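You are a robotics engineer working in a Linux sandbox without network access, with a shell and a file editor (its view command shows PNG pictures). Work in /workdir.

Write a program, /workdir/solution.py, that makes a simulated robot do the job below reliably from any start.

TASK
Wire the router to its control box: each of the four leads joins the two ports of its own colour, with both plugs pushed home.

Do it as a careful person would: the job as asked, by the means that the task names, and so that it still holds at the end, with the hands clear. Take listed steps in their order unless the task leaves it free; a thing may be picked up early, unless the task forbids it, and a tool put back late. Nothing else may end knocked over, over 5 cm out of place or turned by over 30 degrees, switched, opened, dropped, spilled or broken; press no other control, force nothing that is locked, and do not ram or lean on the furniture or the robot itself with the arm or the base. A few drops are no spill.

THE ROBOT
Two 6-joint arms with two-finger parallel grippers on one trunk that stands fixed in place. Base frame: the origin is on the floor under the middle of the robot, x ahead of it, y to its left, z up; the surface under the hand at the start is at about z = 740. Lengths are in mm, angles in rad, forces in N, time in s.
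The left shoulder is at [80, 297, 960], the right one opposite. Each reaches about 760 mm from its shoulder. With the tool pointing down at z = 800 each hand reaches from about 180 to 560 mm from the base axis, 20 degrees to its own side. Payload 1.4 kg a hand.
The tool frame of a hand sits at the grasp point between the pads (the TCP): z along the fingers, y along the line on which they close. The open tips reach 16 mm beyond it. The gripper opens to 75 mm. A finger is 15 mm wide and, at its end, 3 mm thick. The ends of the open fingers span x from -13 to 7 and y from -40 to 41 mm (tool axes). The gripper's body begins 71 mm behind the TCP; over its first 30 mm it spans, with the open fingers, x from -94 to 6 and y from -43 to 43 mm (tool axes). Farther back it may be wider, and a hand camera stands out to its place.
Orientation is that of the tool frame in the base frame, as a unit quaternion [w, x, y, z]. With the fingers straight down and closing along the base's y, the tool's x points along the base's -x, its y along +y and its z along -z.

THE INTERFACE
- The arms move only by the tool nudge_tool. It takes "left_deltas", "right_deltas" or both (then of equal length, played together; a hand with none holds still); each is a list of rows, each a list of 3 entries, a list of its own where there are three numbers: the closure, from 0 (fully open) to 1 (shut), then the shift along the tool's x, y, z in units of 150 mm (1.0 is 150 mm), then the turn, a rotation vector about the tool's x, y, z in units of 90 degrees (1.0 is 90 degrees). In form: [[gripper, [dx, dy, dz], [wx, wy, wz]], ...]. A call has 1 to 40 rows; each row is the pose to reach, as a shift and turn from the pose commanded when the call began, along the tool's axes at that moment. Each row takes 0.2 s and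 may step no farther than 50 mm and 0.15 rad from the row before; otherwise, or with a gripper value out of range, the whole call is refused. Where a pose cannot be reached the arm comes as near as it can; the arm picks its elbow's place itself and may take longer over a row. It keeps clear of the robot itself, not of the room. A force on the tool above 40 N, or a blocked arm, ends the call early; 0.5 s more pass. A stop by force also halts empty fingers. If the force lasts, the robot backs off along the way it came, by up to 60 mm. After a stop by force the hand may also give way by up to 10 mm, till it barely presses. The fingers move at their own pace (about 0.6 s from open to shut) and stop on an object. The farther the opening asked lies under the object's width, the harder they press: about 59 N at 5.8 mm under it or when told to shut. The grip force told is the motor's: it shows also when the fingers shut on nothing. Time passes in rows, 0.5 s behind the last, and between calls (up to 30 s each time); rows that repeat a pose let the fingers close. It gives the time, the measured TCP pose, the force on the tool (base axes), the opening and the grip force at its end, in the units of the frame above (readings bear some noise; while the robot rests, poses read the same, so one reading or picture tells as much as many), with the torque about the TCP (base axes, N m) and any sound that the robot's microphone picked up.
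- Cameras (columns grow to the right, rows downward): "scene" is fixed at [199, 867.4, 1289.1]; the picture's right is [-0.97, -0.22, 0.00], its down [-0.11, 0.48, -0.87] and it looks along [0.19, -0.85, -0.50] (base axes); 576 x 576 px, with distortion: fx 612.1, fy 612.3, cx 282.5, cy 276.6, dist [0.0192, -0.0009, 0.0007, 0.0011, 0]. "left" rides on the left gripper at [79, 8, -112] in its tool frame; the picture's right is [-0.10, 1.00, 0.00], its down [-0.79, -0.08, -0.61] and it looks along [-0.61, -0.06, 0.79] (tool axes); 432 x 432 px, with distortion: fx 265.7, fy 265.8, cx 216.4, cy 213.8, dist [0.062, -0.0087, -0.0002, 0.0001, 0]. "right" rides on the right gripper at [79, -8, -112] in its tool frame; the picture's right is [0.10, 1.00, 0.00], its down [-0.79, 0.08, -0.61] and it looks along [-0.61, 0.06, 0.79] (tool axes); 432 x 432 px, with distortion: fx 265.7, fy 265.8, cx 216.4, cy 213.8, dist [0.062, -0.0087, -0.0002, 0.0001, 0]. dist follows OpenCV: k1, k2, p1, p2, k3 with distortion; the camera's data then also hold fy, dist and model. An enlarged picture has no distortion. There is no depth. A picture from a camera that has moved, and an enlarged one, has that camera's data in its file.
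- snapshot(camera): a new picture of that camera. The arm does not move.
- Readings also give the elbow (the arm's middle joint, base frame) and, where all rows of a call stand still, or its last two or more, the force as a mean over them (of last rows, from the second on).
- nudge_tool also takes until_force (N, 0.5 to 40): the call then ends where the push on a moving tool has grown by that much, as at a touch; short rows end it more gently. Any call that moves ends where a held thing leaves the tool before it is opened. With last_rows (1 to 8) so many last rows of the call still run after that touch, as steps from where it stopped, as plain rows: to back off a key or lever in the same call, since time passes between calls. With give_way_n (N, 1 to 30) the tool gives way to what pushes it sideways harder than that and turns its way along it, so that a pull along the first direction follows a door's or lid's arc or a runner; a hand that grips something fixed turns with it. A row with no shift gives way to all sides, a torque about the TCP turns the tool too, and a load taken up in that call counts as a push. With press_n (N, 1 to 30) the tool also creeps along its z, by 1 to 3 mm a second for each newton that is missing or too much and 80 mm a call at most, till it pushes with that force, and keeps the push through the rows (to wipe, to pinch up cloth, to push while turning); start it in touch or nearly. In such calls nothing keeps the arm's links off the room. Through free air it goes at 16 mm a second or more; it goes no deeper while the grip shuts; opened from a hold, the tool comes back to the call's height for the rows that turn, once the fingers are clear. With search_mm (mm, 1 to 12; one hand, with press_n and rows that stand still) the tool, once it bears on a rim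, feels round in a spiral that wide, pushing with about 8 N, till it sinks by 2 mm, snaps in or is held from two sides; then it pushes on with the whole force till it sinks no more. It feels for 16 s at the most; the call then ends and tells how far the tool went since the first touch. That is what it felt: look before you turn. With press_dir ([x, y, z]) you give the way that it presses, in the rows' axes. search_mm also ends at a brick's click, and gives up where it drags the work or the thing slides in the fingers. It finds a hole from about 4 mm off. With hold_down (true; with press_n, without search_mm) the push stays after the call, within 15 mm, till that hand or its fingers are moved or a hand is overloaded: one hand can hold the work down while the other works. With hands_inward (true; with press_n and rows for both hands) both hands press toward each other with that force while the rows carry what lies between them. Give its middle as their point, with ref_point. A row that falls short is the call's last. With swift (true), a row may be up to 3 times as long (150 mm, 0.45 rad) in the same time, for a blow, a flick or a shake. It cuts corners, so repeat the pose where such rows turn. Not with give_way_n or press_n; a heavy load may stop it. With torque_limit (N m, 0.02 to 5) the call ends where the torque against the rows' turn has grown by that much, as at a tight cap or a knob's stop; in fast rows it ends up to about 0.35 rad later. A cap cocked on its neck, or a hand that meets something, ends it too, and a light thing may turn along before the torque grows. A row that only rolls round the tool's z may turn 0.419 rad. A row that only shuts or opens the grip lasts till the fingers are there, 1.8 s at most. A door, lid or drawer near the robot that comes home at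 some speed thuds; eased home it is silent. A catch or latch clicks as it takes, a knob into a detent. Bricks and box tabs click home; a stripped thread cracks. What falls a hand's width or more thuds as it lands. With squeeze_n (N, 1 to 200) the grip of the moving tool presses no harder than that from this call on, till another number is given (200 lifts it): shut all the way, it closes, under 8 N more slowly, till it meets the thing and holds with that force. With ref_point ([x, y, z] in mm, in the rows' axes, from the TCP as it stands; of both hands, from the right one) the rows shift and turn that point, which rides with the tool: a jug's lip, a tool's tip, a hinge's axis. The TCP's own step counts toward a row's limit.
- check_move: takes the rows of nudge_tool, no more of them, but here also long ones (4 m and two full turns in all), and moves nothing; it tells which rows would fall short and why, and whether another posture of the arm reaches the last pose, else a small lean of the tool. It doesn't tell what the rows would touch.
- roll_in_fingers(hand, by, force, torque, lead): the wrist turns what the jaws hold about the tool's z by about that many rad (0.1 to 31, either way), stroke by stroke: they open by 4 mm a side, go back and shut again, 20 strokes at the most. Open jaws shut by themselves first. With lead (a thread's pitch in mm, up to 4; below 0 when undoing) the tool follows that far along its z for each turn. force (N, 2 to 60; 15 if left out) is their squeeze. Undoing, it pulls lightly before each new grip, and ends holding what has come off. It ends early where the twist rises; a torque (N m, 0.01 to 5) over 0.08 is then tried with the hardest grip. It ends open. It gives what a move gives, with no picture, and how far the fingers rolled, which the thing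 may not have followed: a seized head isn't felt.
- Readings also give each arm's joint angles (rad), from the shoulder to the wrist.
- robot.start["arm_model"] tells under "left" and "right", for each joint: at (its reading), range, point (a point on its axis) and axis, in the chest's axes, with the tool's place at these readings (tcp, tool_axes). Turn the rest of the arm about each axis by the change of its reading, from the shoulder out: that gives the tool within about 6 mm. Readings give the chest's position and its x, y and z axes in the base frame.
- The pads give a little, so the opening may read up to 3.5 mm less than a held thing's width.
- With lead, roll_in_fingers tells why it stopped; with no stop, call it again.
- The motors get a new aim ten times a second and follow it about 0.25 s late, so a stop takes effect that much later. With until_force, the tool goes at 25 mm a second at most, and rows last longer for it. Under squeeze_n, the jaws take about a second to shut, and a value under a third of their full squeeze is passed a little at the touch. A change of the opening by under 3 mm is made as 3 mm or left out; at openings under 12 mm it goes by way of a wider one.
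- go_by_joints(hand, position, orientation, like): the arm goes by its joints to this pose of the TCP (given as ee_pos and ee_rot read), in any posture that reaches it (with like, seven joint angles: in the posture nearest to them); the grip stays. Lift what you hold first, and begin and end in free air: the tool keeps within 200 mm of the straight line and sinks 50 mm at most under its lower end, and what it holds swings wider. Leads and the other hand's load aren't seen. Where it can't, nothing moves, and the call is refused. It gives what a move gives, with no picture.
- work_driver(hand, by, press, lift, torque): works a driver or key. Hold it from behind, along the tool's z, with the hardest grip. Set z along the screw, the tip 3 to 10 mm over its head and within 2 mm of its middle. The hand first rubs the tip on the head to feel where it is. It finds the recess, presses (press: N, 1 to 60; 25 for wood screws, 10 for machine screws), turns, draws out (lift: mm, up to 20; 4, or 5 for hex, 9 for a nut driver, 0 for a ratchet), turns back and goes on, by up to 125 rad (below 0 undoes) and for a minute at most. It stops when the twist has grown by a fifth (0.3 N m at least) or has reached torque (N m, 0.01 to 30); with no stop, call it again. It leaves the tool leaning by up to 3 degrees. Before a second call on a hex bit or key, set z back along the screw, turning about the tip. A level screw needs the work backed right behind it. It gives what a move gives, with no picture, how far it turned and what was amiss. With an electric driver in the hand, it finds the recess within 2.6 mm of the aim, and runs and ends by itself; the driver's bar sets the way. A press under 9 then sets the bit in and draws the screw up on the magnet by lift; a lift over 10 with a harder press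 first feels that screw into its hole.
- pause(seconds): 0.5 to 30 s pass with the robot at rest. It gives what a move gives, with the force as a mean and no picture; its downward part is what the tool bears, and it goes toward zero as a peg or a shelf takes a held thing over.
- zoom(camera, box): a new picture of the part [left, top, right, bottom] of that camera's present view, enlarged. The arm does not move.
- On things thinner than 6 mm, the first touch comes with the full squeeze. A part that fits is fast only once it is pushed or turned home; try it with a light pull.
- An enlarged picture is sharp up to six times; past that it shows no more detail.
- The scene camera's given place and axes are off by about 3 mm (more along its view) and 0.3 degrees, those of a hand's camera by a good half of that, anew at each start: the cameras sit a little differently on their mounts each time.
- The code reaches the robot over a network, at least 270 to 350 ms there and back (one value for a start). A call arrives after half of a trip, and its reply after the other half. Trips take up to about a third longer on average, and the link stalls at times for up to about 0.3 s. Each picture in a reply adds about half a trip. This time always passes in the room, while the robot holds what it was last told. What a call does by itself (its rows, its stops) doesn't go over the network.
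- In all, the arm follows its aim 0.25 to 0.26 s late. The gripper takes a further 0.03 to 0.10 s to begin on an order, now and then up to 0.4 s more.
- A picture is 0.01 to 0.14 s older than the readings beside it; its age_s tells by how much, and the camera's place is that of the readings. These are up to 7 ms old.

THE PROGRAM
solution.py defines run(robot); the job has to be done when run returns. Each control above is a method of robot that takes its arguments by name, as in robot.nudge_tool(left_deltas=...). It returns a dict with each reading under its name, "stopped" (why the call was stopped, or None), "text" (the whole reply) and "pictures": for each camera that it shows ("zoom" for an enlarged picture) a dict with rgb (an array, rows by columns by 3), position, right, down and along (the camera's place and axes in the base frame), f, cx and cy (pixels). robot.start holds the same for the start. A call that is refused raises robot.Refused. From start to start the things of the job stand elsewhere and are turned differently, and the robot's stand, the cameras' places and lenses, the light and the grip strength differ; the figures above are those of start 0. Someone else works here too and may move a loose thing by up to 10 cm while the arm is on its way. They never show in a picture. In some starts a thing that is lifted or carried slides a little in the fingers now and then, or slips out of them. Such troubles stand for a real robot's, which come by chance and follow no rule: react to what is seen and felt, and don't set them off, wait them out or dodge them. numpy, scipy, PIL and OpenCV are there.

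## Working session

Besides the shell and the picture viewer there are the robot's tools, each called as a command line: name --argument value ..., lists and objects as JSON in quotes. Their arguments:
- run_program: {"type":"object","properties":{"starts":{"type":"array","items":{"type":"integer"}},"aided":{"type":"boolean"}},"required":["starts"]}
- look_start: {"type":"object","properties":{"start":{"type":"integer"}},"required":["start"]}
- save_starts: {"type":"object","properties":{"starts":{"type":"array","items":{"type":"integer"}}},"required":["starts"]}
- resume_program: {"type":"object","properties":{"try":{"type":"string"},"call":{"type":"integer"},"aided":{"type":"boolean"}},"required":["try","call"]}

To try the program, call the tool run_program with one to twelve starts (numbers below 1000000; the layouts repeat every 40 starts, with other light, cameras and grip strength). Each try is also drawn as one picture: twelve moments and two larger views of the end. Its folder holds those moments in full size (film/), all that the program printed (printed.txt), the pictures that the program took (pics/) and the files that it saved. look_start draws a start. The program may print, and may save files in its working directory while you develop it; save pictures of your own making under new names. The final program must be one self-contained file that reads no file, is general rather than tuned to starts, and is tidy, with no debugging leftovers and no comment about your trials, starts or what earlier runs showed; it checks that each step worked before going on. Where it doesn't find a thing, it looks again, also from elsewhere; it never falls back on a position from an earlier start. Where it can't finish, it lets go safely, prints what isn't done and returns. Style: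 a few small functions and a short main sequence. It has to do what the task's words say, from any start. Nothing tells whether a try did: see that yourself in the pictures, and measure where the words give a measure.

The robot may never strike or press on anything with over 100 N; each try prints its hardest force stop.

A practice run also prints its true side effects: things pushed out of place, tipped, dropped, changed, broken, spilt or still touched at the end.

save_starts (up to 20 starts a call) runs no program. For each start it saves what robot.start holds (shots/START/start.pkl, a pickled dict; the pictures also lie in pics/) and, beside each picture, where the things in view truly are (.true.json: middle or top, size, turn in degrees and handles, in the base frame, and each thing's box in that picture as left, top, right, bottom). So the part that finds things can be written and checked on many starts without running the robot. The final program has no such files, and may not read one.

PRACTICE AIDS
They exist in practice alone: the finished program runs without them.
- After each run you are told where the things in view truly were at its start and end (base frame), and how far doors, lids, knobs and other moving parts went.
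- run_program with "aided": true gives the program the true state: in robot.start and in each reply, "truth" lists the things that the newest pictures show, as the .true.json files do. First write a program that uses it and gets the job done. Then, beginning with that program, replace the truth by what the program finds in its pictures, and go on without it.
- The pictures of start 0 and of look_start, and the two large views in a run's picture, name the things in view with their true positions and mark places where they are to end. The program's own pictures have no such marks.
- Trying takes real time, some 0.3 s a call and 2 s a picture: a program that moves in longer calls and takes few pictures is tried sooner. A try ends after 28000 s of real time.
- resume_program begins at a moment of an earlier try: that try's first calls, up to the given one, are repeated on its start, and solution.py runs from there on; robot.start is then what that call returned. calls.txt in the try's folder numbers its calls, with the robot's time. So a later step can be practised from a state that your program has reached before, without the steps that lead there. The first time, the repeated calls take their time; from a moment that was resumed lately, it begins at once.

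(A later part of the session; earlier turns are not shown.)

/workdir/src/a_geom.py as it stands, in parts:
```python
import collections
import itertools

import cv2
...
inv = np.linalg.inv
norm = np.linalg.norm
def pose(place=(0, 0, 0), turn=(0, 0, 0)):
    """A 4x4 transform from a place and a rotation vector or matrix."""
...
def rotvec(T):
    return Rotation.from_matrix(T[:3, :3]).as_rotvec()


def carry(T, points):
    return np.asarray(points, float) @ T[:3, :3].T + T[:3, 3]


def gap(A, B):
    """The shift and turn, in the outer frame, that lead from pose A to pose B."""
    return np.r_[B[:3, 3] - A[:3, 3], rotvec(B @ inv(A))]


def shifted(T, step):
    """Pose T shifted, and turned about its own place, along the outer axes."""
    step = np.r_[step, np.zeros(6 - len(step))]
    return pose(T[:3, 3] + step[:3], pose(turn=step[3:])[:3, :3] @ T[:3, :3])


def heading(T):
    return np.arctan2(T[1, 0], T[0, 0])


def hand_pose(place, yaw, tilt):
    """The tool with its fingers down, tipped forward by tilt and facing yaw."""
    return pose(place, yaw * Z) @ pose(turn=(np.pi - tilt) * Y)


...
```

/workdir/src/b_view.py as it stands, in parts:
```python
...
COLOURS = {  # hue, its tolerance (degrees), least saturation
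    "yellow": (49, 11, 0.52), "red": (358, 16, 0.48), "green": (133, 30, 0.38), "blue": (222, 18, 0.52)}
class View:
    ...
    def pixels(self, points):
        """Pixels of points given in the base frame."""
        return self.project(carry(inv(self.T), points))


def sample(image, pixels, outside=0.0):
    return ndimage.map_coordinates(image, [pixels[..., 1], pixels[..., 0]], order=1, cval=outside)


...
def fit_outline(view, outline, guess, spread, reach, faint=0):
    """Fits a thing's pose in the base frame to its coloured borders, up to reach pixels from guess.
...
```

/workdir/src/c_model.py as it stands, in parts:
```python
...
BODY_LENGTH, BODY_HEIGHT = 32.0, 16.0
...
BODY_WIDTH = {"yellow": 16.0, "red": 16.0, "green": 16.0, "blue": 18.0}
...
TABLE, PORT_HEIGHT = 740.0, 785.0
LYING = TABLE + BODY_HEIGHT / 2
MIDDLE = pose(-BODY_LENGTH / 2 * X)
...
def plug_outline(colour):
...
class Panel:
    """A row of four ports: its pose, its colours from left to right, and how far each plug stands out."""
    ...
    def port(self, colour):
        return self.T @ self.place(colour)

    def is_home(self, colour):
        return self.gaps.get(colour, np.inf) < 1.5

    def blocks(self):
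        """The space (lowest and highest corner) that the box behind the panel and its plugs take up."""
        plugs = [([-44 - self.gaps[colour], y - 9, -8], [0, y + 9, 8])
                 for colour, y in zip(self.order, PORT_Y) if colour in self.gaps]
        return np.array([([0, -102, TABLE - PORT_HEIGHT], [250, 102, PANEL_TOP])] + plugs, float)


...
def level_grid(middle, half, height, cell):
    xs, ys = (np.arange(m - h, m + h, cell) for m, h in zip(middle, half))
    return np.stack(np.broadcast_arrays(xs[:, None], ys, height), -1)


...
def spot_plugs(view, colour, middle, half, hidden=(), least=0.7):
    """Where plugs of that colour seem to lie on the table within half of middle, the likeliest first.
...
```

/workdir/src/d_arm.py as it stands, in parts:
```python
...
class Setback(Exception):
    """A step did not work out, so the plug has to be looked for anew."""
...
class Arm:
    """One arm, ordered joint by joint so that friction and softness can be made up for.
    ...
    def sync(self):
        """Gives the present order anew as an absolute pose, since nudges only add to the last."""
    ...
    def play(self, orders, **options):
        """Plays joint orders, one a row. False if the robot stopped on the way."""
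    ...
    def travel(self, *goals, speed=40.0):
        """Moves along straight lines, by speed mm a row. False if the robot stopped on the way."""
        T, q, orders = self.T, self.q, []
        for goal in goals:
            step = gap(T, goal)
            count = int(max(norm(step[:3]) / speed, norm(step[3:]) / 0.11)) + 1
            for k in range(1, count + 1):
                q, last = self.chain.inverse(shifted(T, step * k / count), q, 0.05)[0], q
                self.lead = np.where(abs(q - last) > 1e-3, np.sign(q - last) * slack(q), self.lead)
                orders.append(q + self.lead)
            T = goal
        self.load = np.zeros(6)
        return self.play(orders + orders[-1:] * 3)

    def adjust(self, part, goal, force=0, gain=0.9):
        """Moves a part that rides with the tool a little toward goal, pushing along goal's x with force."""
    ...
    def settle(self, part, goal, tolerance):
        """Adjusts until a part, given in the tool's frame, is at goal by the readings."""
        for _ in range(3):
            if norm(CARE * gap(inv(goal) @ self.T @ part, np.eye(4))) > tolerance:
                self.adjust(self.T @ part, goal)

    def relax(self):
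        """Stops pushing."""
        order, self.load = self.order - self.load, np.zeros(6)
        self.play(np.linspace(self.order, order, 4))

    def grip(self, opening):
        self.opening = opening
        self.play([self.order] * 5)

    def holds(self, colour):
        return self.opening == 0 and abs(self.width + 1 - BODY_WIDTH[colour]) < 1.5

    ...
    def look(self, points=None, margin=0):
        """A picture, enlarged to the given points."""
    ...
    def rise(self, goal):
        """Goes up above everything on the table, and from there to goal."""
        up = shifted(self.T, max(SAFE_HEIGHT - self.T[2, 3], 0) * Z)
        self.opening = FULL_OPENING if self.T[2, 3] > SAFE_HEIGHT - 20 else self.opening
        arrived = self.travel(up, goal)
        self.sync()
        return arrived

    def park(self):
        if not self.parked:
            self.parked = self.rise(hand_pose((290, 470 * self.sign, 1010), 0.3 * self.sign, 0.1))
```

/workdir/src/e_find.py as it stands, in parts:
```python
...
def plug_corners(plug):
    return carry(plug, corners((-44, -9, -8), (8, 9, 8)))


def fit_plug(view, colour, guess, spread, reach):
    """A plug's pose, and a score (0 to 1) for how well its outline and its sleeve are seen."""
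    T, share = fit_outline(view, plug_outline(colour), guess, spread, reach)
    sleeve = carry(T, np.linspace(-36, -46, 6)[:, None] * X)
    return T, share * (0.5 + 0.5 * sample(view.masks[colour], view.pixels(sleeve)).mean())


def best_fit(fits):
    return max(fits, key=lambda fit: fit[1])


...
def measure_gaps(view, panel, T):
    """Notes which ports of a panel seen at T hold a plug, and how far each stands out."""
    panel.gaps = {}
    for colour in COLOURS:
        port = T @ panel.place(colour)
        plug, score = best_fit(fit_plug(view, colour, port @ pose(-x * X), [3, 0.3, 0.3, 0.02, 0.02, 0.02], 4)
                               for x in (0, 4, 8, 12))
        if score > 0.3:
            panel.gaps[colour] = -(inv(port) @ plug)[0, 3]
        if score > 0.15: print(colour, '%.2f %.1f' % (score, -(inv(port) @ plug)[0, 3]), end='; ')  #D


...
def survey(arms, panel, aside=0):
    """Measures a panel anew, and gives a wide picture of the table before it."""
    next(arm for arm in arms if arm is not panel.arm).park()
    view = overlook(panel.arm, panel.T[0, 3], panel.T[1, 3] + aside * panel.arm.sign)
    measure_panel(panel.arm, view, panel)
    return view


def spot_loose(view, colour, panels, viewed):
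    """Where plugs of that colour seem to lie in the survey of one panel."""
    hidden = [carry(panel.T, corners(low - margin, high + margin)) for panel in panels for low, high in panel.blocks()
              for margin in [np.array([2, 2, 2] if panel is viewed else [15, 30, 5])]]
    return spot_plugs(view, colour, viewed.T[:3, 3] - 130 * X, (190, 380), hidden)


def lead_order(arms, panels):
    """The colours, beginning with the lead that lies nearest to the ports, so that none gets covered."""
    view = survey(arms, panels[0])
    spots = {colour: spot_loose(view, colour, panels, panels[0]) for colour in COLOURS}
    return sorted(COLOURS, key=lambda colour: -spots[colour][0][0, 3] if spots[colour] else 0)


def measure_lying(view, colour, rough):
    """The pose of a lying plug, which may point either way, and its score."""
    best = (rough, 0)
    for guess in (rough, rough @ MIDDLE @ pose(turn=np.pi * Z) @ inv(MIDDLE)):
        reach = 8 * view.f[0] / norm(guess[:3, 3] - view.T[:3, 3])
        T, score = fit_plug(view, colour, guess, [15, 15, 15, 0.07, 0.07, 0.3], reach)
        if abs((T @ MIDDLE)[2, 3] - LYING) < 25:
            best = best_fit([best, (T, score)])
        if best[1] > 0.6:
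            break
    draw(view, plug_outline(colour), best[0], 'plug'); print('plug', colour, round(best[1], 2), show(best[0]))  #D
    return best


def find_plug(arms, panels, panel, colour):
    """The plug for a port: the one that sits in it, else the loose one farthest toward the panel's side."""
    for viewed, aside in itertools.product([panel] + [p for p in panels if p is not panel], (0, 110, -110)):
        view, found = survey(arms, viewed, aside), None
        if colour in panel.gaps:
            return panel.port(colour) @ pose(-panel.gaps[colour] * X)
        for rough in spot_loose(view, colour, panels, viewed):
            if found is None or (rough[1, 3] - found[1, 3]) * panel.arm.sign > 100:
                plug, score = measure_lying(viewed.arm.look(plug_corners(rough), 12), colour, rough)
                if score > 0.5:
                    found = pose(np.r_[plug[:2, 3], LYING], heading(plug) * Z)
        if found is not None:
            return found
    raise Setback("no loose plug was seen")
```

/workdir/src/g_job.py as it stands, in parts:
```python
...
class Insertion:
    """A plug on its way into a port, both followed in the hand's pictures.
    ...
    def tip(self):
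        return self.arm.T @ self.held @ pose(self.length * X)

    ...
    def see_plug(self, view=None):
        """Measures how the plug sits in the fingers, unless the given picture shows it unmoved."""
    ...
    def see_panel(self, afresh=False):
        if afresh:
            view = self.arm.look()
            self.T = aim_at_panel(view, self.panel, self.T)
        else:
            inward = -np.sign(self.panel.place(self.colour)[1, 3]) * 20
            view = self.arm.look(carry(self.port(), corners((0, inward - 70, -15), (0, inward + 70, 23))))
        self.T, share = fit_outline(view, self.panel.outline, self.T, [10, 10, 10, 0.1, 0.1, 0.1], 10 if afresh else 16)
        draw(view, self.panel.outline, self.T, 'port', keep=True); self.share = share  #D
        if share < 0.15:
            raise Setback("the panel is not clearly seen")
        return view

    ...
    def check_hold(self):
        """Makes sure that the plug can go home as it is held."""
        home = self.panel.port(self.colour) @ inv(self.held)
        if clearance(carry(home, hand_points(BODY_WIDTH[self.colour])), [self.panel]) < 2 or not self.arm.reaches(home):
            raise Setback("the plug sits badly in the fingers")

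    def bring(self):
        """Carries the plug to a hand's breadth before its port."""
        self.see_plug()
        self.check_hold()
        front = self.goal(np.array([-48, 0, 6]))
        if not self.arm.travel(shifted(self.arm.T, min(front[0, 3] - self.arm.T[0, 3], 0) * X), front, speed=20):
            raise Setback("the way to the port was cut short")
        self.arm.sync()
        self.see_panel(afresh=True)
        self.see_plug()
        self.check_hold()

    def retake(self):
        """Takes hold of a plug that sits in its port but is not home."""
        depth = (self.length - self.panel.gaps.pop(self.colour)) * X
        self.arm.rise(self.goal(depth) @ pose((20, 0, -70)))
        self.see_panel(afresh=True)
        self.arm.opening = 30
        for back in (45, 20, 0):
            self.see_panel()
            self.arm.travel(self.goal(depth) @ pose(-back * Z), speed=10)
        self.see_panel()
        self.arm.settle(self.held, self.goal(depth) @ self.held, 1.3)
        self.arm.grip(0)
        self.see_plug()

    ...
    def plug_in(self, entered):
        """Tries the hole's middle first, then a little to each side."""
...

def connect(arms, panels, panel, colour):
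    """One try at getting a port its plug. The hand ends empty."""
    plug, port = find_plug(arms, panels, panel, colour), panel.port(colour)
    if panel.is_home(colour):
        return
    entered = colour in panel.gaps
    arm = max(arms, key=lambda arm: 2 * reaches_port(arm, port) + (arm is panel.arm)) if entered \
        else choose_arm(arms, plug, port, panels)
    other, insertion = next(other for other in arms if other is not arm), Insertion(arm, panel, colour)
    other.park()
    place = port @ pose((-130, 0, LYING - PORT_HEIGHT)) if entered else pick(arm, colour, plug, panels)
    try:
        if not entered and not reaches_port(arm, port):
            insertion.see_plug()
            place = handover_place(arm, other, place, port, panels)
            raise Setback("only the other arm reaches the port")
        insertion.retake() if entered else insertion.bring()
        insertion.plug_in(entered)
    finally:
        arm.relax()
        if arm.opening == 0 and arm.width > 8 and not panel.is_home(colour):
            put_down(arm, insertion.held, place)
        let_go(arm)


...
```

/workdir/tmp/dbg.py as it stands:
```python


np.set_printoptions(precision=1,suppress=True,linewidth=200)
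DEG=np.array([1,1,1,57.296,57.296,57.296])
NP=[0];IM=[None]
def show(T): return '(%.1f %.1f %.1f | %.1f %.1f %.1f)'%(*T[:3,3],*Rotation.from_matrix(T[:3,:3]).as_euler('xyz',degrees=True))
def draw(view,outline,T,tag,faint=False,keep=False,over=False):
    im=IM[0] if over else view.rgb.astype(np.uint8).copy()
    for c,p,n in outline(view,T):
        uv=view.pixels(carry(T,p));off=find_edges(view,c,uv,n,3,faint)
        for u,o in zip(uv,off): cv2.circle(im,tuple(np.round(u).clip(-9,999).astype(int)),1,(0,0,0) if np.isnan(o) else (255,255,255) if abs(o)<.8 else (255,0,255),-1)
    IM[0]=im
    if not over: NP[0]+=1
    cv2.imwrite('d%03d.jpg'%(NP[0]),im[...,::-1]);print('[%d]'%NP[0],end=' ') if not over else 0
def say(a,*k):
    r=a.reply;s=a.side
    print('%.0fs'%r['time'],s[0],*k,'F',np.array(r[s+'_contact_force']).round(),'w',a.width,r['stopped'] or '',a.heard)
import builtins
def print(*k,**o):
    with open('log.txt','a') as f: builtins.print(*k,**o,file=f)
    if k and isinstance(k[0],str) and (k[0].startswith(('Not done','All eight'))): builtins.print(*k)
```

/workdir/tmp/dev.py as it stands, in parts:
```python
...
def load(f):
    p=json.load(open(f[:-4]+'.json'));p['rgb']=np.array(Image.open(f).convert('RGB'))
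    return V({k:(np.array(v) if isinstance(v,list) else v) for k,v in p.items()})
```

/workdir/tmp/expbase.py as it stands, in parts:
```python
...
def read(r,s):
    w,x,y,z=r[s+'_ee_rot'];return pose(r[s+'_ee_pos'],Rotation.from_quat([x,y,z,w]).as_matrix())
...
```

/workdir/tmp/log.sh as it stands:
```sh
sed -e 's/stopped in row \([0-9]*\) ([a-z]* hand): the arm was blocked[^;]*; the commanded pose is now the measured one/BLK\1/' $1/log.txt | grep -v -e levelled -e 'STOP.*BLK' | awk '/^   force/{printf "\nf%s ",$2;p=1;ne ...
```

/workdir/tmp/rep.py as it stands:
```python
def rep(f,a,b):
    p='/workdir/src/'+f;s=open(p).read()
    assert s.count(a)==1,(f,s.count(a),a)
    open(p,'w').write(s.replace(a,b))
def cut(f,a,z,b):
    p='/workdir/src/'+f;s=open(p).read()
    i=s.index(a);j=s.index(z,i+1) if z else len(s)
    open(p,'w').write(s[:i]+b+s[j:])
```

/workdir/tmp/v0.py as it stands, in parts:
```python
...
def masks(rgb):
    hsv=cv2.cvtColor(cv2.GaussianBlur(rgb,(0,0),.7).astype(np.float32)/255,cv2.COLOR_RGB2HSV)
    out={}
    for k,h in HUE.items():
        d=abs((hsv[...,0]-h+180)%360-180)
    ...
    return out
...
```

View /workdir/start0/pics/000_scene.png

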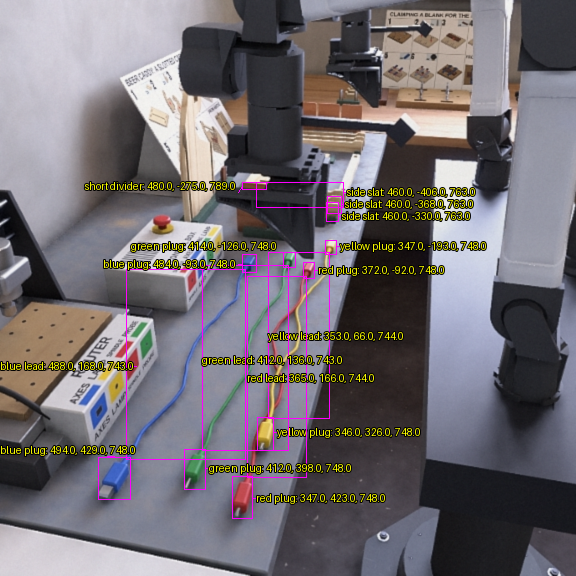

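```bash
cd /workdir && ls runs/015_start3 | head -8; ls runs/015_start3 | tail -8; ls shots | head -50 | tr '\n' ' '; cat tmp/d1.py; sh tmp/log.sh runs/015_start0 | head -80
```

```text
calls.txt
d001.jpg
d002.jpg
d003.jpg
d004.jpg
d005.jpg
d006.jpg
d007.jpg
d308.jpg
d309.jpg
film
film.png
log.txt
pics
printed.txt
solution.py
0 1 10 11 12 13 14 15 16 17 18 19 2 20 21 22 23 24 25 26 27 28 29 3 30 31 32 33 34 35 36 37 38 39 4 5 6 7 8 9 exec(open('/workdir/tmp/dev.py').read())
def truth(k):
    th={}
    for f in glob.glob(f'/workdir/shots/{k}/pics/*.true.json'):
        for t in json.load(open(f))['things']: th[(t['name'],tuple(t['centre']))]=t
    return list(th.values())
for k in range(40):
    th=truth(k)
    dv=sorted([t['centre'] for t in th if 'divider' in t['name']],key=lambda c:-c[1]) 
    sl=sorted([t['centre'] for t in th if 'slat' in t['name']],key=lambda c:-c[1])
    face=dv[0][0]+60 if dv else sl[0][0]+80
    y0=[round(dv[0][1])] if dv else []
    y0+=[round(sl[0][1])] if sl else []
    pl=[t for t in th if 'plug' in t['name']]
    s=''
    for t in sorted(pl,key=lambda t:(-t['centre'][1]>-100,-t['centre'][0])):
        c=t['centre'];odd=abs((t['yaw']+90)%180-90)>12 or c[2]>749
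        if face-c[0]<60 or odd or face-c[0]>215: s+=' %s(%d,%d%s%s)'%(t['name'][0],face-c[0],c[1],',%d°'%t['yaw'] if odd else '',',z%d'%c[2] if c[2]>749 else '')
    print(k,int(face),y0,len(pl),s)

[1] panel blue 0.94 (543.7 298.7 785.0 | 0.0 -0.3 0.1)
[2] panel red 0.9 (537.7 -21.3 785.0 | -0.0 0.4 -1.0)
29s l SYNC moved [-1.3  0.4 -3.3  0.   0.  -0. ] [  7.7  -5.6  11.5 -15.2  13.8   8.4] F [4. 0. 4.] w 75.0  
[3] panel blue 1.0 (541.1 298.7 785.0 | 0.0 -0.2 -0.0)
===== blue left 0
[4] panel blue 1.0 (541.1 298.2 785.0 | 0.0 -0.2 -0.2)
[5] plug blue 0.99 (499.7 444.8 744.0 | 2.4 -0.6 89.3)
costs {'left': 8, 'right': 'x'}
[6] plug blue 1.0 (492.9 451.9 746.5 | 0.2 -1.1 88.5)
[7] plug blue 0.24 (554.4 402.8 742.5 | -0.3 0.3 -119.4)
[8] plug blue 1.0 (492.9 451.8 746.6 | 0.2 -1.1 88.5)
53s l down 45 swing -8 [ 3.   3.4  3.9  0.5 -0.7 -0.1] F [ 2. -2.  3.] w 34.0  
[9] plug blue 1.0 (492.9 448.8 747.3 | 0.6 -1.8 88.7)
56s l down 16 swing -8 [ 2.7  0.5  4.2  0.2 -0.7  0.1] F [0. 1. 2.] w 34.0  
[10] plug blue 0.98 (493.9 445.3 747.8 | 0.5 -2.2 88.7)
60s l down 0 swing -8 [ 6.2 -2.   2.  -0.6 -1.1 -0.1] F [ 1. -2.  6.] w 33.9  
66s l shut F [-4.  1.  3.] w 17.1  
[11] held 0.61 (0.5 0.9 1.0 | -0.8 2.5 0.8)
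[12] [13] held 0.66 (-0.4 1.1 1.3 | -0.6 3.0 1.2)
[14] 78s l tip (-21.6 3.6 -3.0 | 0.1 -1.2 0.5) 0.32 F [-6.  1.  2.] w 17.1  
[15] 80s l tip (-12.5 0.3 -0.8 | 0.3 -1.0 0.1) 0.34 F [-8.  1.  1.] w 17.1  
[16] 82s l tip (-7.5 1.1 -1.2 | 0.1 -0.3 -0.1) 0.35 F [-8.  0.  2.] w 17.1  
[17] 84s l tip (-3.5 -0.9 0.2 | -0.1 -0.5 -0.0) 0.37 F [-7. -0.  1.] w 17.1  
[18] 86s l tip (-3.3 -1.0 0.2 | -0.1 -0.5 -0.0) 0.37 F [-8.  0.  1.] w 17.1  
[19] 88s l tip (-1.0 0.2 0.4 | 0.1 -0.3 0.1) 0.38 F [-8. -1.  2.] w 17.1  
[20] 90s l tip (1.8 0.6 -0.3 | 0.1 0.0 0.1) 0.39 F [-7. -0.  1.] w 17.1  
[21] 92s l tip (2.2 0.6 -0.3 | 0.0 0.2 0.2) 0.39 F [-8. -0.  1.] w 17.1  
f10 [22] 95s l tip (7.3 0.2 -0.2 | 0.4 -0.4 0.1) 0.40 F [-15.   0.  -1.] w 17.1  
f19 [23] 99s l tip (9.5 0.2 -0.3 | 0.5 -0.6 -0.0) 0.42 F [-0.  0.  1.] w 17.1 BLK8 
f25 [24] 103s l tip (13.3 0.3 -0.1 | 0.4 -1.6 0.1) 0.43 F [ 2. -0. -0.] w 17.1 BLK17 snap
===== blue right 0
[25] panel red 1.0 (532.8 -20.8 785.0 | 0.0 0.5 -1.1)
[26] plug blue 0.94 (483.6 -86.5 744.2 | -2.5 -0.3 -76.5)
costs {'left': 10, 'right': 8}
[27] plug blue 0.72 (490.1 -80.3 748.1 | 2.5 -0.5 -76.9)
[28] plug blue 0 (483.6 -86.5 748.0 | 0.0 0.0 -76.5)
131s r down 45 swing 8 [ 0.6  0.4  7.5  0.3 -0.5  0. ] F [ 0. -1.  2.] w 33.5  
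[29] plug blue 0.99 (486.1 -78.0 748.5 | 2.2 0.8 -76.2)
134s r down 16 swing 8 [ 1.6 -0.2  3.4  0.2 -0.2 -0.1] F [ 7.  6. -3.] w 33.5  
[30] plug blue 0.95 (485.9 -78.7 750.4 | 2.5 0.9 -76.1)
137s r down 0 swing 8 [-0.3  0.3  4.9 -0.1 -0.3  0.1] F [-0.  1.  2.] w 33.5  
143s r shut F [-9. -8.  1.] w 16.8  
[31] held 0.65 (2.3 -1.7 -0.2 | 0.3 0.2 -1.0)
[32] [33] held 0.66 (2.6 -1.7 -0.4 | 0.2 0.4 -1.1)
[34] 155s r tip (-22.1 1.3 -3.2 | -0.1 -1.1 -0.2) 0.44 F [-6. -6.  1.] w 16.7  
[35] 157s r tip (-12.2 -0.3 -0.4 | 0.8 -1.2 0.5) 0.49 F [-7. -4.  2.] w 16.7  
[36] 159s r tip (-8.9 0.3 0.1 | 0.4 -0.6 0.6) 0.50 F [-8. -5.  0.] w 16.7  
[37] 161s r tip (-5.8 0.8 0.4 | 0.2 -0.4 0.5) 0.53 F [-8. -7.  1.] w 16.7  
[38] 163s r tip (-4.7 1.1 -0.6 | 0.1 -0.1 0.3) 0.53 F [-9. -7.  1.] w 16.7  
[39] 165s r tip (-1.7 -0.7 0.2 | 0.1 -0.1 0.1) 0.55 F [-9. -6.  1.] w 16.7  
[40] 167s r tip (-1.1 -0.6 -0.1 | 0.1 0.1 -0.0) 0.55 F [-9. -7.  2.] w 16.7  
[41] 169s r tip (-0.6 -0.4 0.1 | 0.2 0.0 -0.3) 0.55 F [-7. -6.  1.] w 16.7  
[42] 171s r tip (1.7 -0.4 -0.2 | 0.2 -0.2 -0.0) 0.56 F [-8. -6.  0.] w 16.7  
f8 [43] 174s r tip (4.5 -0.5 -0.2 | 0.1 -0.3 0.0) 0.59 F [-14.  -5.   0.] w 16.7  
f10 [44] 176s r tip (7.3 -0.4 -0.1 | 0.3 -0.7 0.2) 0.59 F [-15.  -4.  -0.] w 16.7  
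f19 [45] 178s r tip (13.2 -0.4 -0.0 | 0.2 -1.0 -0.1) 0.64 F [-26.  -6.  -1.] w 16.7  snap
===== green left 0
[46] blue 0.49 0.3; panel blue 0.97 (541.0 297.5 785.0 | -0.0 -0.2 -0.1)
[47] plug green 1.0 (414.8 411.9 746.0 | -0.2 -0.6 90.7)
costs {'left': 0, 'right': 'x'}
[48] plug green 1.0 (409.5 420.9 746.6 | 0.5 -3.6 89.9)
[49] plug green 1.0 (409.5 420.8 746.6 | 0.5 -3.6 89.9)
208s l down 45 swing 0 [ 2.5  2.8  3.9  0.2 -0.9  0.2] F [0. 1. 3.] w 31.1  
[50] plug green 0.96 (410.7 415.7 747.9 | 1.0 -3.3 89.7)
211s l down 16 swing 0 [ 3.8  0.7  3.  -0.2 -0.6  0.3] F [1. 1. 3.] w 31.1  
[51] plug green 0.87 (411.1 414.2 747.8 | 0.7 -2.8 89.6)
215s l down 0 swing 0 [ 5.9 -0.1  2.  -0.3 -1.3  0.2] F [ 0. -2.  5.] w 31.0  
221s l shut F [ 2. -2.  5.] w 15.0  
[52] held 0.71 (1.5 0.8 1.3 | 0.1 0.7 0.1)
[53] [54] held 0.61 (1.1 0.8 1.3 | -0.2 1.1 0.6)
[55] 233s l tip (-22.0 -0.8 -4.6 | 0.2 -2.0 -0.0) 0.39 F [-6.  1.  3.] w 15.0  
[56] 235s l tip (-11.4 -1.2 0.3 | 0.4 -2.0 0.0) 0.42 F [-8.  1.  2.] w 15.0  
[57] 237s l tip (-6.5 -1.1 -0.4 | 0.8 -1.1 0.3) 0.44 F [-7.  0.  2.] w 15.0  
[58] 239s l tip (-4.3 0.2 1.5 | -0.3 -0.5 0.2) 0.45 F [-8.  1.  1.] w 15.0  
[59] 241s l tip (-2.2 -0.1 0.5 | -0.2 -0.3 0.1) 0.45 F [-7.  0.  1.] w 15.0  
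[60] 244s l tip (1.9 -0.1 0.1 | 0.0 -0.1 -0.4) 0.45 F [-9.  0.  1.] w 15.0  
f8 [61] 246s l tip (5.0 0.2 -0.3 | -0.2 -0.2 -0.0) 0.46 F [-14.   2.  -0.] w 15.0  
f10 [62] 249s l tip (5.6 0.2 -0.3 | -0.3 -0.2 -0.1) 0.46 F [-14.   0.  -2.] w 15.0  
f19 [63] 252s l tip (10.3 0.2 -0.4 | -0.6 -1.2 0.3) 0.46 F [-1. -0. -0.] w 15.0 BLK8 
```

```bash
cd /workdir && python3 tmp/d1.py; head -12 runs/015_start0/calls.txt | cut -c1-300; grep -h "SYNC moved" runs/015_start*/log.txt | cut -c1-140 | head -30
```

```text
0 540 [-275, -330] 8  b(46,429) b(56,-93)
1 490 [-229, -330] 8  b(28,380) b(41,-143)
2 490 [-279, -380] 8  b(28,329) y(172,-125,-165°)
3 540 [-280] 8  b(35,391) y(221,334,18°) b(9,-131) r(95,0,-146°,z751)
4 540 [-379, -480] 8  b(35,201) b(14,-322)
5 490 [-279, -380] 8  y(108,286,-16°,z758)
6 490 [-279, -380] 8  b(54,318) b(41,-205)
7 490 [-225, -280] 8  b(29,501) b(45,-21)
8 490 [-329, -430] 8  b(30,326) b(39,-197)
9 540 [-329, -430] 8  b(57,304) b(27,-218) g(182,-265,162°)
10 540 [-279, -380] 8  b(2,396) b(53,-124)
11 490 [-275, -330] 8  b(31,-145)
12 490 [-325, -380] 8  b(57,325) b(30,-197) r(113,-114,-162°)
13 490 [-279, -380] 8  y(200,279,25°)
14 540 [-275, -330] 8  b(43,401) b(59,-122)
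15 540 [-329, -430] 8  b(40,240)
16 490 [-279, -380] 8  b(53,379) b(29,-144)
17 540 [-179, -280] 8  b(41,-112)
18 490 [-179, -280] 8  b(22,505) b(33,-17)
19 490 [-279, -380] 8  b(58,314)
20 490 [-229, -330] 8  b(36,431) b(29,-92)
21 490 [-279, -380] 8  g(39,-223)
22 540 [-229, -330] 8  b(42,-70)
23 490 [-329, -430] 8  b(41,262) b(33,-261)
24 490 [-325, -380] 8  b(47,340) y(171,298,-13°) b(27,-182)
25 490 [-279, -380] 8  r(41,-118) b(45,-192)
26 490 [-279, -380] 8  b(3,405) b(41,-117)
27 490 [-379, -480] 8  b(27,262) b(35,-261)
28 540 [-379, -480] 8  b(38,286) b(50,-237)
29 490 [-279, -380] 8  b(53,-190)
30 540 [-179, -280] 8  b(58,445) y(218,334) b(42,-78)
31 490 [-379, -480] 8  b(50,260) b(51,-263)
32 490 [-329] 8  b(28,258) b(35,-265)
33 490 [-179, -280] 8  g(19,470) b(48,389) b(26,-131)
34 540 [-279, -380] 8  b(56,341) b(22,-181)
35 490 [-325, -380] 8  b(26,399) b(49,-124)
36 490 [-279, -380] 8  b(57,361) b(24,-161)
37 490 [-329, -430] 8  b(57,256) y(218,174) b(22,-265) r(158,-233,-161°)
38 490 [-229, -330] 8  b(47,435) b(57,-88)
39 540 [-179, -280] 8  b(28,504) b(29,-19)
1 1.3 s go_by_joints
2 2.3 s go_by_joints
3 4.7 s nudge_tool
4 5.7 s go_by_joints
5 8.3 s nudge_tool
6 9.3 s go_by_joints
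7 9.6 s snapshot
8 10.6 s zoom
9 14.3 s nudge_tool
10 15.3 s go_by_joints
11 18.6 s nudge_tool
12 19.6 s go_by_joints
29s l SYNC moved [-1.3  0.4 -3.3  0.   0.  -0. ] [  7.7  -5.6  11.5 -15.2  13.8   8.4] F [4. 0. 4.] w 75.0  
268s l SYNC moved [ 3.1  2.3 -1.5 -0.3  0.5 -0. ] [ -0.6  17.  -23.7  16.5   8.2 -12.9] F [-5. -4. -5.] w 30.0  
414s l SYNC moved [ 0.6  1.   2.9  0.3  0.3 -0.1] [  0.3  21.6 -29.1  24.2  12.3  -2.1] F [-6. -4. -4.] w 29.9  
586s l SYNC moved [ 2.4 -2.7  0.2 -0.1 -0.1 -0.1] [  4.3  25.7 -24.3  19.5 -15.7 -10.1] F [-8.  8. -1.] w 74.4  
648s l SYNC moved [-1.   4.2  2.3 -0.  -0.1  0.2] [ -8.5  -8.5 -19.9  17.9  -8.6 -12.1] F [-1. -2. -4.] w 30.0  
86s l SYNC moved [ 1.1 -1.1  3.3 -0.  -0.3 -0.5] [ 10.5  -1.8 -23.5  17.8   7.4  -1.7] F [-1.  1. -4.] w 29.9  
125s l SYNC moved [ 0.7 -2.5  4.1  0.1 -0.4 -0.8] [ 11.7  -9.8 -20.7  17.3   4.    6.4] F [ 0.  1. -4.] w 42.9  
163s l SYNC moved [-1.3 -2.6  4.3  0.2 -0.5 -0.9] [  5.   -9.6 -21.   16.5   2.    0. ] F [-0.  2. -3.] w 42.9  
201s l SYNC moved [ 1.1  0.3  5.9  0.4 -0.3 -0.1] [ -2.2   8.1 -17.3  13.5  -4.8  -4.7] F [-5. -3. -4.] w 42.9  
442s l SYNC moved [ 4.8  1.1  2.5 -0.1  0.5 -0.8] [ -5.2   7.1 -19.3  11.1 -13.1 -16.3] F [-4. -3. -5.] w 29.6  
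524s r SYNC moved [ 0.6  0.6  3.8  0.2 -0.1 -0.1] [  3.4   8.1 -15.8  11.1   0.5   3.6] F [-3. -6. -4.] w 74.8  
692s r SYNC moved [-0.1  0.2  3.1  0.2 -0.1  0. ] [  6.6  10.2 -14.6   8.9   3.7   4.7] F [-2. -7. -5.] w 74.8  
999s l SYNC moved [-3.6  0.4 -0.2 -0.1  0.1 -0. ] [ -5.1 -21.3   7.3  -1.6  -5.7  -7.7] F [ 6.  1. -2.] w 16.8  
1165s l SYNC moved [ 0.5  0.4  4.1  0.1 -0.2  0.1] [  6.5  14.3 -22.5  19.6  12.    9.2] F [-3.  0. -5.] w 29.9  
1178s r SYNC moved [ 1.4  2.4  5.2  0.6 -0.2 -0. ] [  3.9  14.1 -19.3  14.9   2.4   4.8] F [-3. -6. -4.] w 74.8  
128s l SYNC moved [ 3.7 -2.1 20.3 -0.3  1.1 -1. ] [ -2.9  11.2 -22.6  36.8 -12.4  -7.7] F [-3. -1. -4.] w 30.3  
173s l SYNC moved [ 0.5 -1.2  8.9 -0.1 -0.5 -0.4] [  4.1  10.5 -21.1  22.2  -7.6 -10.2] F [-2.  2. -4.] w 29.9  
216s l SYNC moved [ 1.4  0.7  6.6  0.3 -0.3 -0.1] [  0.    9.6 -15.9  15.8  -6.5  -4.5] F [-4. -4. -3.] w 30.3  
373s l SYNC moved [ 3.   1.8  0.  -0.2  0.7 -0.2] [  2.8  16.2 -22.5  19.5  10.4  -7.7] F [-5. -2. -5.] w 29.9  
453s r SYNC moved [ 4.  -1.9  0.8  0.3  0.4  0.5] [  2.9  14.2 -19.9  13.6   7.5 -11.3] F [-6.  4. -4.] w 29.9  
828s l SYNC moved [ 2.6  0.1  2.2 -0.  -0.4 -0.2] [ -4.   17.4 -20.9  -7.9 -10.9 -11.1] F [-6. -1. -0.] w 74.5  
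862s l SYNC moved [ 3.5 -5.8  6.1  0.3  0.   1.4] [  9.2  11.  -19.6  19.4  19.5  22.5] F [-2.  3. -4.] w 30.6  
980s r SYNC moved [ 1.2  1.2  6.4  0.5 -0.3 -0. ] [  0.4  10.2 -16.6  10.6  -0.2  -2.5] F [-4. -5. -4.] w 75.1  
1111s l SYNC moved [ 0.9 -2.4  4.2  0.1 -0.5  0. ] [ 12.8   9.3 -19.3  14.3  18.9  15.8] F [-2.  3. -4.] w 31.3  
1124s l SYNC moved [ 2.2  0.8  2.3  0.1 -0.4 -0. ] [ -3.   21.3 -19.9  16.4 -16.  -10.8] F [-8. -5. -0.] w 74.8  
1185s l SYNC moved [-1.  -0.3  3.7 -0.1 -0.  -0. ] [  4.9   5.2 -16.   16.8   9.7   9.4] F [-2.  3. -4.] w 29.9  
148s l SYNC moved [ 2.3 -1.8  2.4 -0.2 -0.2  0.1] [  2.6  25.9 -23.3  18.6 -11.9 -11.7] F [-11.   7.  -2.] w 74.5  
218s l SYNC moved [ 1.9  0.3  5.9  0.2 -0.4 -0.5] [ -0.7  10.3 -20.3  18.5  -6.9 -12.2] F [-3. -2. -5.] w 29.9  
344s l SYNC moved [ 2.8  2.3  1.2  0.   0.6 -0.2] [  2.9  17.7 -22.1  16.7  16.8  -3.9] F [-6. -4. -5.] w 29.9  
513s r SYNC moved [ 0.7  2.   4.6  0.7 -0.4 -0.1] [  5.8  18.2 -24.4  18.5   8.3   8. ] F [-2. -8. -5.] w 75.0  
```

```bash
cd /workdir && cp -r src tmp/src_v2 && cat > src/f_pick.py <<'EOF'


# ---------------------------------------------------------------- taking a plug and laying it down

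GRASP = hand_pose((-23, 0, 12.5), 0, np.radians(32))  # the tool in the frame of the plug it holds
Grasp = collections.namedtuple("Grasp", "cost pose opening firm")


def hand_points(opening):
    """Points on the fingers, the gripper's body and the camera, in the tool's frame."""
    fingers = np.linspace((8, -5, opening / 2 + 3, 16), (8, -70, opening / 2 + 28, -58), 7)
    return np.array([(x, y, z) for back, front, half, z in [*fingers, (6, -94, 45, -72), (105, 70, 22, -100)]
                     for x in np.linspace(back, front, 4) for y in (-half, 0, half)])


def tip_points(opening, width):
    """Points that the fingertips pass as they shut on a plug, in the tool's frame."""
    return np.array([(x, side * y, 16) for x in (-5, 2, 8) for side in (1, -1)
                     for y in np.linspace(width / 2, opening / 2 + 3, 9)])


def clearance(points, panels):
    """How near the points come to the boxes and to what is plugged into them."""
    return min(np.maximum(low - local, local - high).max(1).min()
               for panel in panels for local in [carry(inv(panel.T), points)] for low, high in panel.blocks())


def clutter(view, colour, plug):
    """A function that tells how deep points, given in a lying plug's frame, reach into the other leads.

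    Those are taken to be as high as they look wide.
    """
    widths = [cv2.distanceTransform(mask.astype(np.uint8), cv2.DIST_L2, 3)
              for name, mask in view.masks.items() if name != colour]
    heights = np.minimum(np.max(widths, axis=0) * 2 * norm(plug[:3, 3] - view.T[:3, 3]) / view.f[0], BODY_HEIGHT)

    def depth(points):
        below = view.pixels(carry(plug, points * (X + Y) - 4 * Z))
        return np.maximum(sample(heights, below) - BODY_HEIGHT / 2 - points[:, 2], 0)
    return depth


@functools.lru_cache(None)
def grasps(width):
    """Ways to take a lying plug, the plainest first.

    The hand may stand swung against the plug, as the fingers turn it, and leave less room on either side.
    It may also lean or stay high, but such a grasp is only firm enough to lay the plug elsewhere.
    """
    ways, stances = [], [(0, 3), (0, 7), (11, 3), (-11, 3), (22, 1.5), (-22, 1.5)]
    for swing, (lean, above), left, right in itertools.product(np.linspace(-45, 45, 13), stances, *[(7.5, 3, 0)] * 2):
        turn = pose(turn=np.radians(lean) * X) @ pose(turn=np.radians(swing) * Z)
        T = pose((left - right) / 2 * Y) @ MIDDLE @ turn @ inv(MIDDLE) @ GRASP
        opening = width + left + right + 0.36 * abs(swing) + 0.14 * abs(lean)
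        lift = above - BODY_HEIGHT / 2 - carry(T, tip_points(opening, width))[:, 2].min()
        cost = abs(swing) + abs(lean) / 2 + 4 * lift + 1.4 * (15 - left - right) + 5 * (0 in (left, right))
        ways.append(Grasp(cost, shifted(T, lift * Z), opening, (lean, above) == stances[0]))
    return sorted(ways, key=lambda way: way.cost)


def best_grasp(arm, colour, plug, panels, room=7, depth=None):
    """The easiest way to take a plug, with so much room (mm) to the boxes and least depth in other leads."""
    best, width = Grasp(np.inf, GRASP, 0, False), BODY_WIDTH[colour]
    reaches = functools.lru_cache(None)(lambda turn: arm.reaches(plug @ way.pose, shifted(plug @ way.pose, 60 * Z)))
    for way in grasps(width):
        if way.cost > best.cost:
            break
        cost = way.cost + 6 * max(room - clearance(carry(plug @ way.pose, hand_points(way.opening)), panels), 0)
        if depth:
            cost += 10 * depth(carry(way.pose, tip_points(way.opening, width))).max()
        if cost < best.cost and reaches(way.pose[:3, :3].tobytes()):
            best = way._replace(cost=cost)
    return best


def reaches_port(arm, port):
    return arm.reaches(*(port @ pose(x * X) @ GRASP for x in (-70, 30)))


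def choose_arm(arms, colour, plug, port, panels):
    """The arm that takes the plug most easily, best one that also reaches the port."""
    costs = {arm: best_grasp(arm, colour, plug, panels).cost + 10 * (arm.sign * (port[1, 3] + plug[1, 3]) < 0)
             + 45 * (not reaches_port(arm, port)) for arm in arms}
    print('costs', {a.side: round(c) if c < 1e9 else 'x' for a, c in costs.items()})  #D
    if min(costs.values()) == np.inf:
        raise Setback("the plug is out of reach")
    return min(arms, key=costs.get)


def upright(arm, plug):
    """Where the readings will put a plug seen from here once the hand is at it.

    A lying plug looks leaning by as much as the hand is turned from where it is read.
    """
    flat, middle, tool = pose(turn=heading(plug) * Z), (plug @ MIDDLE)[:3, 3], arm.T[:3, 3]
    lean = pose(turn=np.clip(rotvec(plug @ inv(flat)), -0.1, 0.1))
    return pose(tool + carry(inv(lean), middle - tool)) @ lean @ flat @ inv(MIDDLE)


def see_lying(arm, colour, plug, margin):
    """Looks again for a plug that lay about there. Gives its pose and the picture."""
    view = arm.look(plug_corners(plug), margin)
    guesses = spot_plugs(view, colour, (plug @ MIDDLE)[:3, 3], (35, 35), least=0.5)
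    guesses = [guess for guess in guesses if guess[:3, 0] @ plug[:3, 0] > 0.8] + [plug @ pose(y * Y) for y in (0, 5, -5)]
    seen, score = measure_lying(view, colour, guesses)
    if score < 0.35 or norm(gap(plug @ MIDDLE, seen @ MIDDLE)[:2]) > 35:
        raise Setback("the plug is not where it was seen")
    return seen, view


def close_in(arm, colour, plug, panels, room):
    """Brings the open fingers down around a lying plug, looking again on the way. Gives the grasp."""
    arm.rise(plug @ pose((-35, 0, 100)) @ best_grasp(arm, colour, plug, panels, room).pose)
    seen, view = see_lying(arm, colour, plug, 50)
    way = best_grasp(arm, colour, plug, panels, room, clutter(view, colour, seen))
    print('way', round(way.cost), show(way.pose @ inv(GRASP)), round(way.opening), way.firm)  #D
    if way.cost == np.inf:
        raise Setback("the plug is out of reach")
    arm.opening = way.opening
    for height in (50, 26):
        if not arm.travel(shifted(upright(arm, seen), height * Z) @ way.pose, speed=height / 2):
            raise Setback("the hand met something")
        seen = see_lying(arm, colour, seen, 25)[0]
    goal = upright(arm, seen)
    for height in (17, 9, 0):
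        arm.adjust(arm.T @ inv(way.pose), shifted(goal, height * Z), gain=1)
        say(arm, 'down', height, gap(inv(goal) @ arm.T @ inv(way.pose), pose(height * Z)) * DEG)  #D
    if (arm.T @ inv(way.pose))[2, 3] > goal[2, 3] + 4.5:
        raise Setback("the fingers do not get down beside the plug")
    arm.settle(inv(way.pose), goal, 1.8)
    return way


def pick(arm, colour, plug, panels, room):
    """Takes a lying plug and lifts it. True if it is held well enough to be plugged in."""
    way = close_in(arm, colour, plug, panels, room)
    arm.grip(0)
    say(arm, 'shut')  #D
    if not arm.holds(colour): arm.look(plug_corners(arm.T @ inv(GRASP)), 20)  #D
    if not 12 < arm.width < 28:
        let_go(arm)
        raise Setback("the fingers did not shut on the plug")
    arm.travel(shifted(arm.T, 60 * Z), speed=15)
    return way.firm and arm.holds(colour)


def let_go(arm):
    arm.grip(max(arm.width + 11, 28))
    arm.travel(arm.T @ pose(-45 * Z), speed=12)


def resting_place(movers, view, colour, plug, port, panels):
    """A free place, from beside a lying plug to before its port, where these arms can lay it down and take it."""
    depth, patch = clutter(view, colour, plug), level_grid((-18, 0), (30, 24), -BODY_HEIGHT / 2, 3).reshape(-1, 3)
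    middle, hand, places = (plug @ MIDDLE)[:3, 3], carry(GRASP, hand_points(33)), []
    for away, part, turned in itertools.product(range(55, 190, 8), np.linspace(0, 1, 7), (1, 0.75, 0.5, 0.25, 0)):
        spot = np.array([port[0, 3] - away, middle[1] + part * (port[1, 3] - middle[1]), LYING])
        place = pose(spot, turned * heading(plug) * Z) @ inv(MIDDLE)
        cost = abs(norm(spot - middle) - 30) / 4 + 15 * (1 - turned) * abs(heading(plug))
        cost += 60 * depth(carry(inv(plug) @ place, patch)).mean() + 6 * max(14 - clearance(carry(place, hand), panels), 0)
        places.append((cost, place))
    places.sort(key=lambda entry: entry[0])
    return next((place for _, place in places
                 if all(arm.reaches(place @ GRASP, shifted(place @ GRASP, 60 * Z)) for arm in movers)), plug)


def put_down(arm, held, place):
    """Lays the held plug on the table."""
    goal = shifted(place @ inv(held), 4 * Z)
    arm.travel(shifted(goal, 60 * Z), speed=20)
    arm.travel(goal, speed=10)
    say(arm, 'put down', show(place))  #D
EOF
cat > tmp/ed.py <<'EOF'
exec(open('/workdir/tmp/rep.py').read())
rep('a_geom.py','import collections\n','import collections\nimport functools\n')
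rep('c_model.py','np.inf) < 1.5','np.inf) < 2.2')
rep('e_find.py','[3, 0.3, 0.3, 0.02, 0.02, 0.02], 4)','[3, 0.3, 0.3, 0.02, 0.02, 0.1], 4)')
cut('e_find.py','def lead_order',None,'''def lead_order(arms, panels):
    """The colours from the lead nearest to the ports on, so that none gets covered. The widest span comes last."""
    view, table = survey(arms, panels[0]), level_grid(panels[0].T[:2, 3] - (130, 160), (125, 300), TABLE, 3)
    seen = {colour: sample(mask, view.pixels(table)).sum(1) + 1e-6 for colour, mask in view.masks.items()}
    widest = max(COLOURS, key=lambda colour: panels[0].port(colour)[1, 3] - panels[1].port(colour)[1, 3])
    return sorted(COLOURS, key=lambda colour: (colour == widest, -np.average(table[:, 0, 0], weights=seen[colour])))


def measure_lying(view, colour, guesses):
    """The pose and score of a lying plug, from the first of the guesses that fits well, else from the best."""
    best = (guesses[0], 0)
    for guess in guesses:
        reach = 8 * view.f[0] / norm(guess[:3, 3] - view.T[:3, 3])
        T, score = fit_plug(view, colour, guess, [15, 15, 15, 0.07, 0.07, 0.3], reach)
        if abs((T @ MIDDLE)[2, 3] - LYING) < 25:
            best = best_fit([best, (T, score)])
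        if best[1] > 0.7:
            break
    draw(view, plug_outline(colour), best[0], 'plug'); print('plug', colour, round(best[1], 2), show(best[0]))  #D
    return best


def laid_flat(view, plug):
    """A plug's pose, moved along the line of sight until it lies on the table."""
    eye, middle = view.T[:3, 3], (plug @ MIDDLE)[:3, 3]
    return pose(eye + (middle - eye) * (LYING - eye[2]) / (middle[2] - eye[2]), heading(plug) * Z) @ inv(MIDDLE)


def find_plug(arms, panels, panel, colour):
    """The loose plug farthest toward a panel's side (None if one sits in the port), and the picture that shows it."""
    for viewed, aside in itertools.product([panel] + [p for p in panels if p is not panel], (0, 110, -110)):
        view, found = survey(arms, viewed, aside), None
        if colour in panel.gaps:
            return None, view
        for rough in spot_loose(view, colour, panels, viewed):
            if found is None or (rough[1, 3] - found[1, 3]) * panel.arm.sign > 100:
                flipped = rough @ MIDDLE @ pose(turn=np.pi * Z) @ inv(MIDDLE)
                plug, score = measure_lying(viewed.arm.look(plug_corners(rough), 12), colour, [rough, flipped])
                if score > 0.45:
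                    found = laid_flat(view, plug)
        if found is not None:
            return found, view
    raise Setback("no loose plug was seen")
''')
rep('g_job.py','''        self.T, share = fit_outline(view, self.panel.outline, self.T, [10, 10, 10, 0.1, 0.1, 0.1], 10 if afresh else 16)
''','''        self.T, share = best_fit(fit_outline(view, self.panel.outline, self.T @ pose(y * Y), [10, 10, 10, 0.1, 0.1, 0.1], reach)
                                 for y, reach in ((0, 10), (0, 40), (8, 16), (-8, 16)))
''')
rep('g_job.py','''[self.panel]) < 2 or''','''[self.panel]) < 0 or''')
cut('g_job.py','    def bring','    def retake','''    def bring(self):
        """Carries the plug high, so that its cable clears the others, and lowers it toward its port."""
        self.see_plug()
        self.check_hold()
        if not self.arm.travel(self.goal((-45, 0, 110)), speed=20):
            raise Setback("the way to the port was cut short")
        self.arm.sync()
        self.see_panel(afresh=True)
        self.see_plug()
        self.check_hold()
        self.arm.travel(self.goal((-28, 0, 40)), speed=15)

    def withdraw(self):
        """Draws the plug back and up, if it is at its port."""
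        self.arm.relax()
        if norm(gap(self.tip(), self.port())[:3]) < 60:
            self.arm.travel(self.goal((-30, 0, 0)), self.goal((-40, 0, 70)), speed=12)

''')
cut('g_job.py','def connect','def run','''def connect(arms, panels, panel, colour, room):
    """One try at getting a port its plug, keeping so much room (mm) to the boxes. The hand ends empty."""
    (plug, view), port = find_plug(arms, panels, panel, colour), panel.port(colour)
    if panel.is_home(colour):
        return
    entered, plugger = plug is None, max(arms, key=lambda arm: 2 * reaches_port(arm, port) + (arm is panel.arm))
    arm = plugger if entered else choose_arm(arms, colour, plug, port, panels)
    plugger, insertion = arm if reaches_port(arm, port) else plugger, Insertion(arm, panel, colour)
    next(other for other in arms if other is not arm).park()
    firm = entered or pick(arm, colour, plug, panels, room)
    try:
        if firm and arm is plugger:
            insertion.retake() if entered else insertion.bring()
            insertion.plug_in(entered)
    finally:
        if arm.opening == 0 and arm.width > 8 and not panel.is_home(colour):
            insertion.withdraw()
            plug = port @ pose((-100, 0, LYING - PORT_HEIGHT)) if entered else plug
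            put_down(arm, insertion.held, resting_place({arm, plugger}, view, colour, plug, port, panels))
        arm.relax()
        let_go(arm)


def wire(arms, panels):
    """Plugs lead after lead, then checks all ports and goes over those that are not home."""
    ports = list(itertools.product(lead_order(arms, panels), panels))
    for _ in range(3):
        for (colour, panel), room in itertools.product(ports, (7, 7, 10, 4, 13)):
            if not panel.is_home(colour):
                try:
                    print('=====', colour, panel.arm.side, room)  #D
                    connect(arms, panels, panel, colour, room)
                except Setback as setback:
                    print(f"{colour} plug, {panel.arm.side} box: {setback}")
        for panel in panels:
            survey(arms, panel)
        ports = [(colour, panel) for colour, panel in ports if not panel.is_home(colour)]
        if not ports:
            break
    return [f"{colour} plug at the {panel.arm.side} box" for colour, panel in ports]


''')
rep('d_arm.py','''        return self.play(orders + orders[-1:] * 3)''','''        arrived = self.play(orders + orders[-1:] * 3)
        if arrived: rec('travel', self.side, self.order, self.q, self.lead, orders[-1] - orders[max(len(orders) - 2, 0)], self.width)  #D
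        return arrived''')
EOF
python3 tmp/ed.py
cat >> tmp/dbg.py <<'EOF'
def rec(*k):
    import json
    with open('rec.jsonl','a') as f: f.write(json.dumps([x.tolist() if hasattr(x,'tolist') else x for x in k])+'\n')
EOF
cat > tmp/p1.py <<'EOF'
exec(open('/workdir/tmp/dev.py').read())
exec(open('/workdir/tmp/dbg.py').read().split('import builtins')[0])
import time
class R: Refused=Exception
for k in (1,2,3,4,7,9,10,18,26,33,34,37):
    r=R();r.start=pickle.load(open(f'/workdir/shots/{k}/start.pkl','rb'))
    arms=[Arm(r,'left'),Arm(r,'right')]
    th={}
    for f in glob.glob(f'/workdir/shots/{k}/pics/*.true.json'):
        for t in json.load(open(f))['things']: th[(t['name'],tuple(t['centre']))]=t
    th=list(th.values())
    if k==1: print({t['name']:t['centre'] for t in th})
    dv=sorted([t['centre'] for t in th if 'divider' in t['name']],key=lambda c:-c[1]) 
    face=dv[0][0]+60
    yr={-179:350,-225:350,-229:300,-275:300,-279:250,-280:250,-325:250,-329:200,-379:150}[round(dv[0][1])]
    panels=[Panel(pose((face,yr,785)),('blue','yellow','red','green')),Panel(pose((face,yr-320,785)),('red','blue','green','yellow'))]
    for t in th:
        if t['name']=='blue plug':
            c=t['centre'];left=c[1]>yr-160
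            plug=pose(c,(np.pi/2 if left else -np.pi/2)*Z)@pose(10*X)
            for arm in arms:
                t0=time.time();w=best_grasp(arm,'blue',plug,panels)
                if w.cost<1e9: print(k,arm.side,round(face-c[0]),round(c[1]-panels[1-left].T[1,3]),'cost %.0f'%w.cost,show(w.pose@inv(GRASP)),round(w.opening),w.firm,'room %.1f'%clearance(carry(plug@w.pose,hand_points(w.opening)),panels),'%.2fs'%(time.time()-t0))
EOF
python3 tmp/p1.py
```

```text
{'yellow lead': [290.0, 98.0, 743.0], 'yellow plug': [290.0, -162.0, 748.0], 'red lead': [328.0, 78.0, 743.0], 'red plug': [323.0, -181.0, 748.0], 'green lead': [391.0, 171.0, 743.0], 'green plug': [377.0, -91.0, 748.0], 'blue lead': [454.0, 119.0, 743.0], 'blue plug': [449.0, -143.0, 748.0], 'short divider': [430.0, -275.0, 789.0], 'side slat': [410.0, -368.0, 763.0]}
1 left 28 80 cost 39 (0.0 2.3 5.5 | -22.0 0.0 0.0) 32 False room 10.8 0.30s
1 left 41 -123 cost 22 (0.0 -0.0 4.1 | 11.0 0.0 0.0) 35 False room 9.1 0.06s
1 right 41 -123 cost 23 (-0.5 1.9 0.3 | 0.0 0.0 15.0) 34 True room 7.8 0.06s
2 left 28 79 cost 39 (0.0 2.3 5.5 | -22.0 0.0 0.0) 32 False room 10.8 0.08s
2 left 61 -123 cost 16 (-0.5 4.1 0.3 | 0.0 0.0 15.0) 38 True room 19.4 0.12s
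2 right 61 -123 cost 9 (-0.1 2.1 0.3 | 0.0 0.0 7.5) 36 True room 18.5 0.02sTraceback (most recent call last):
  File "/workdir/tmp/p1.py", line 14, in <module>
    face=dv[0][0]+60
         ~~^^^
IndexError: list index out of range
```

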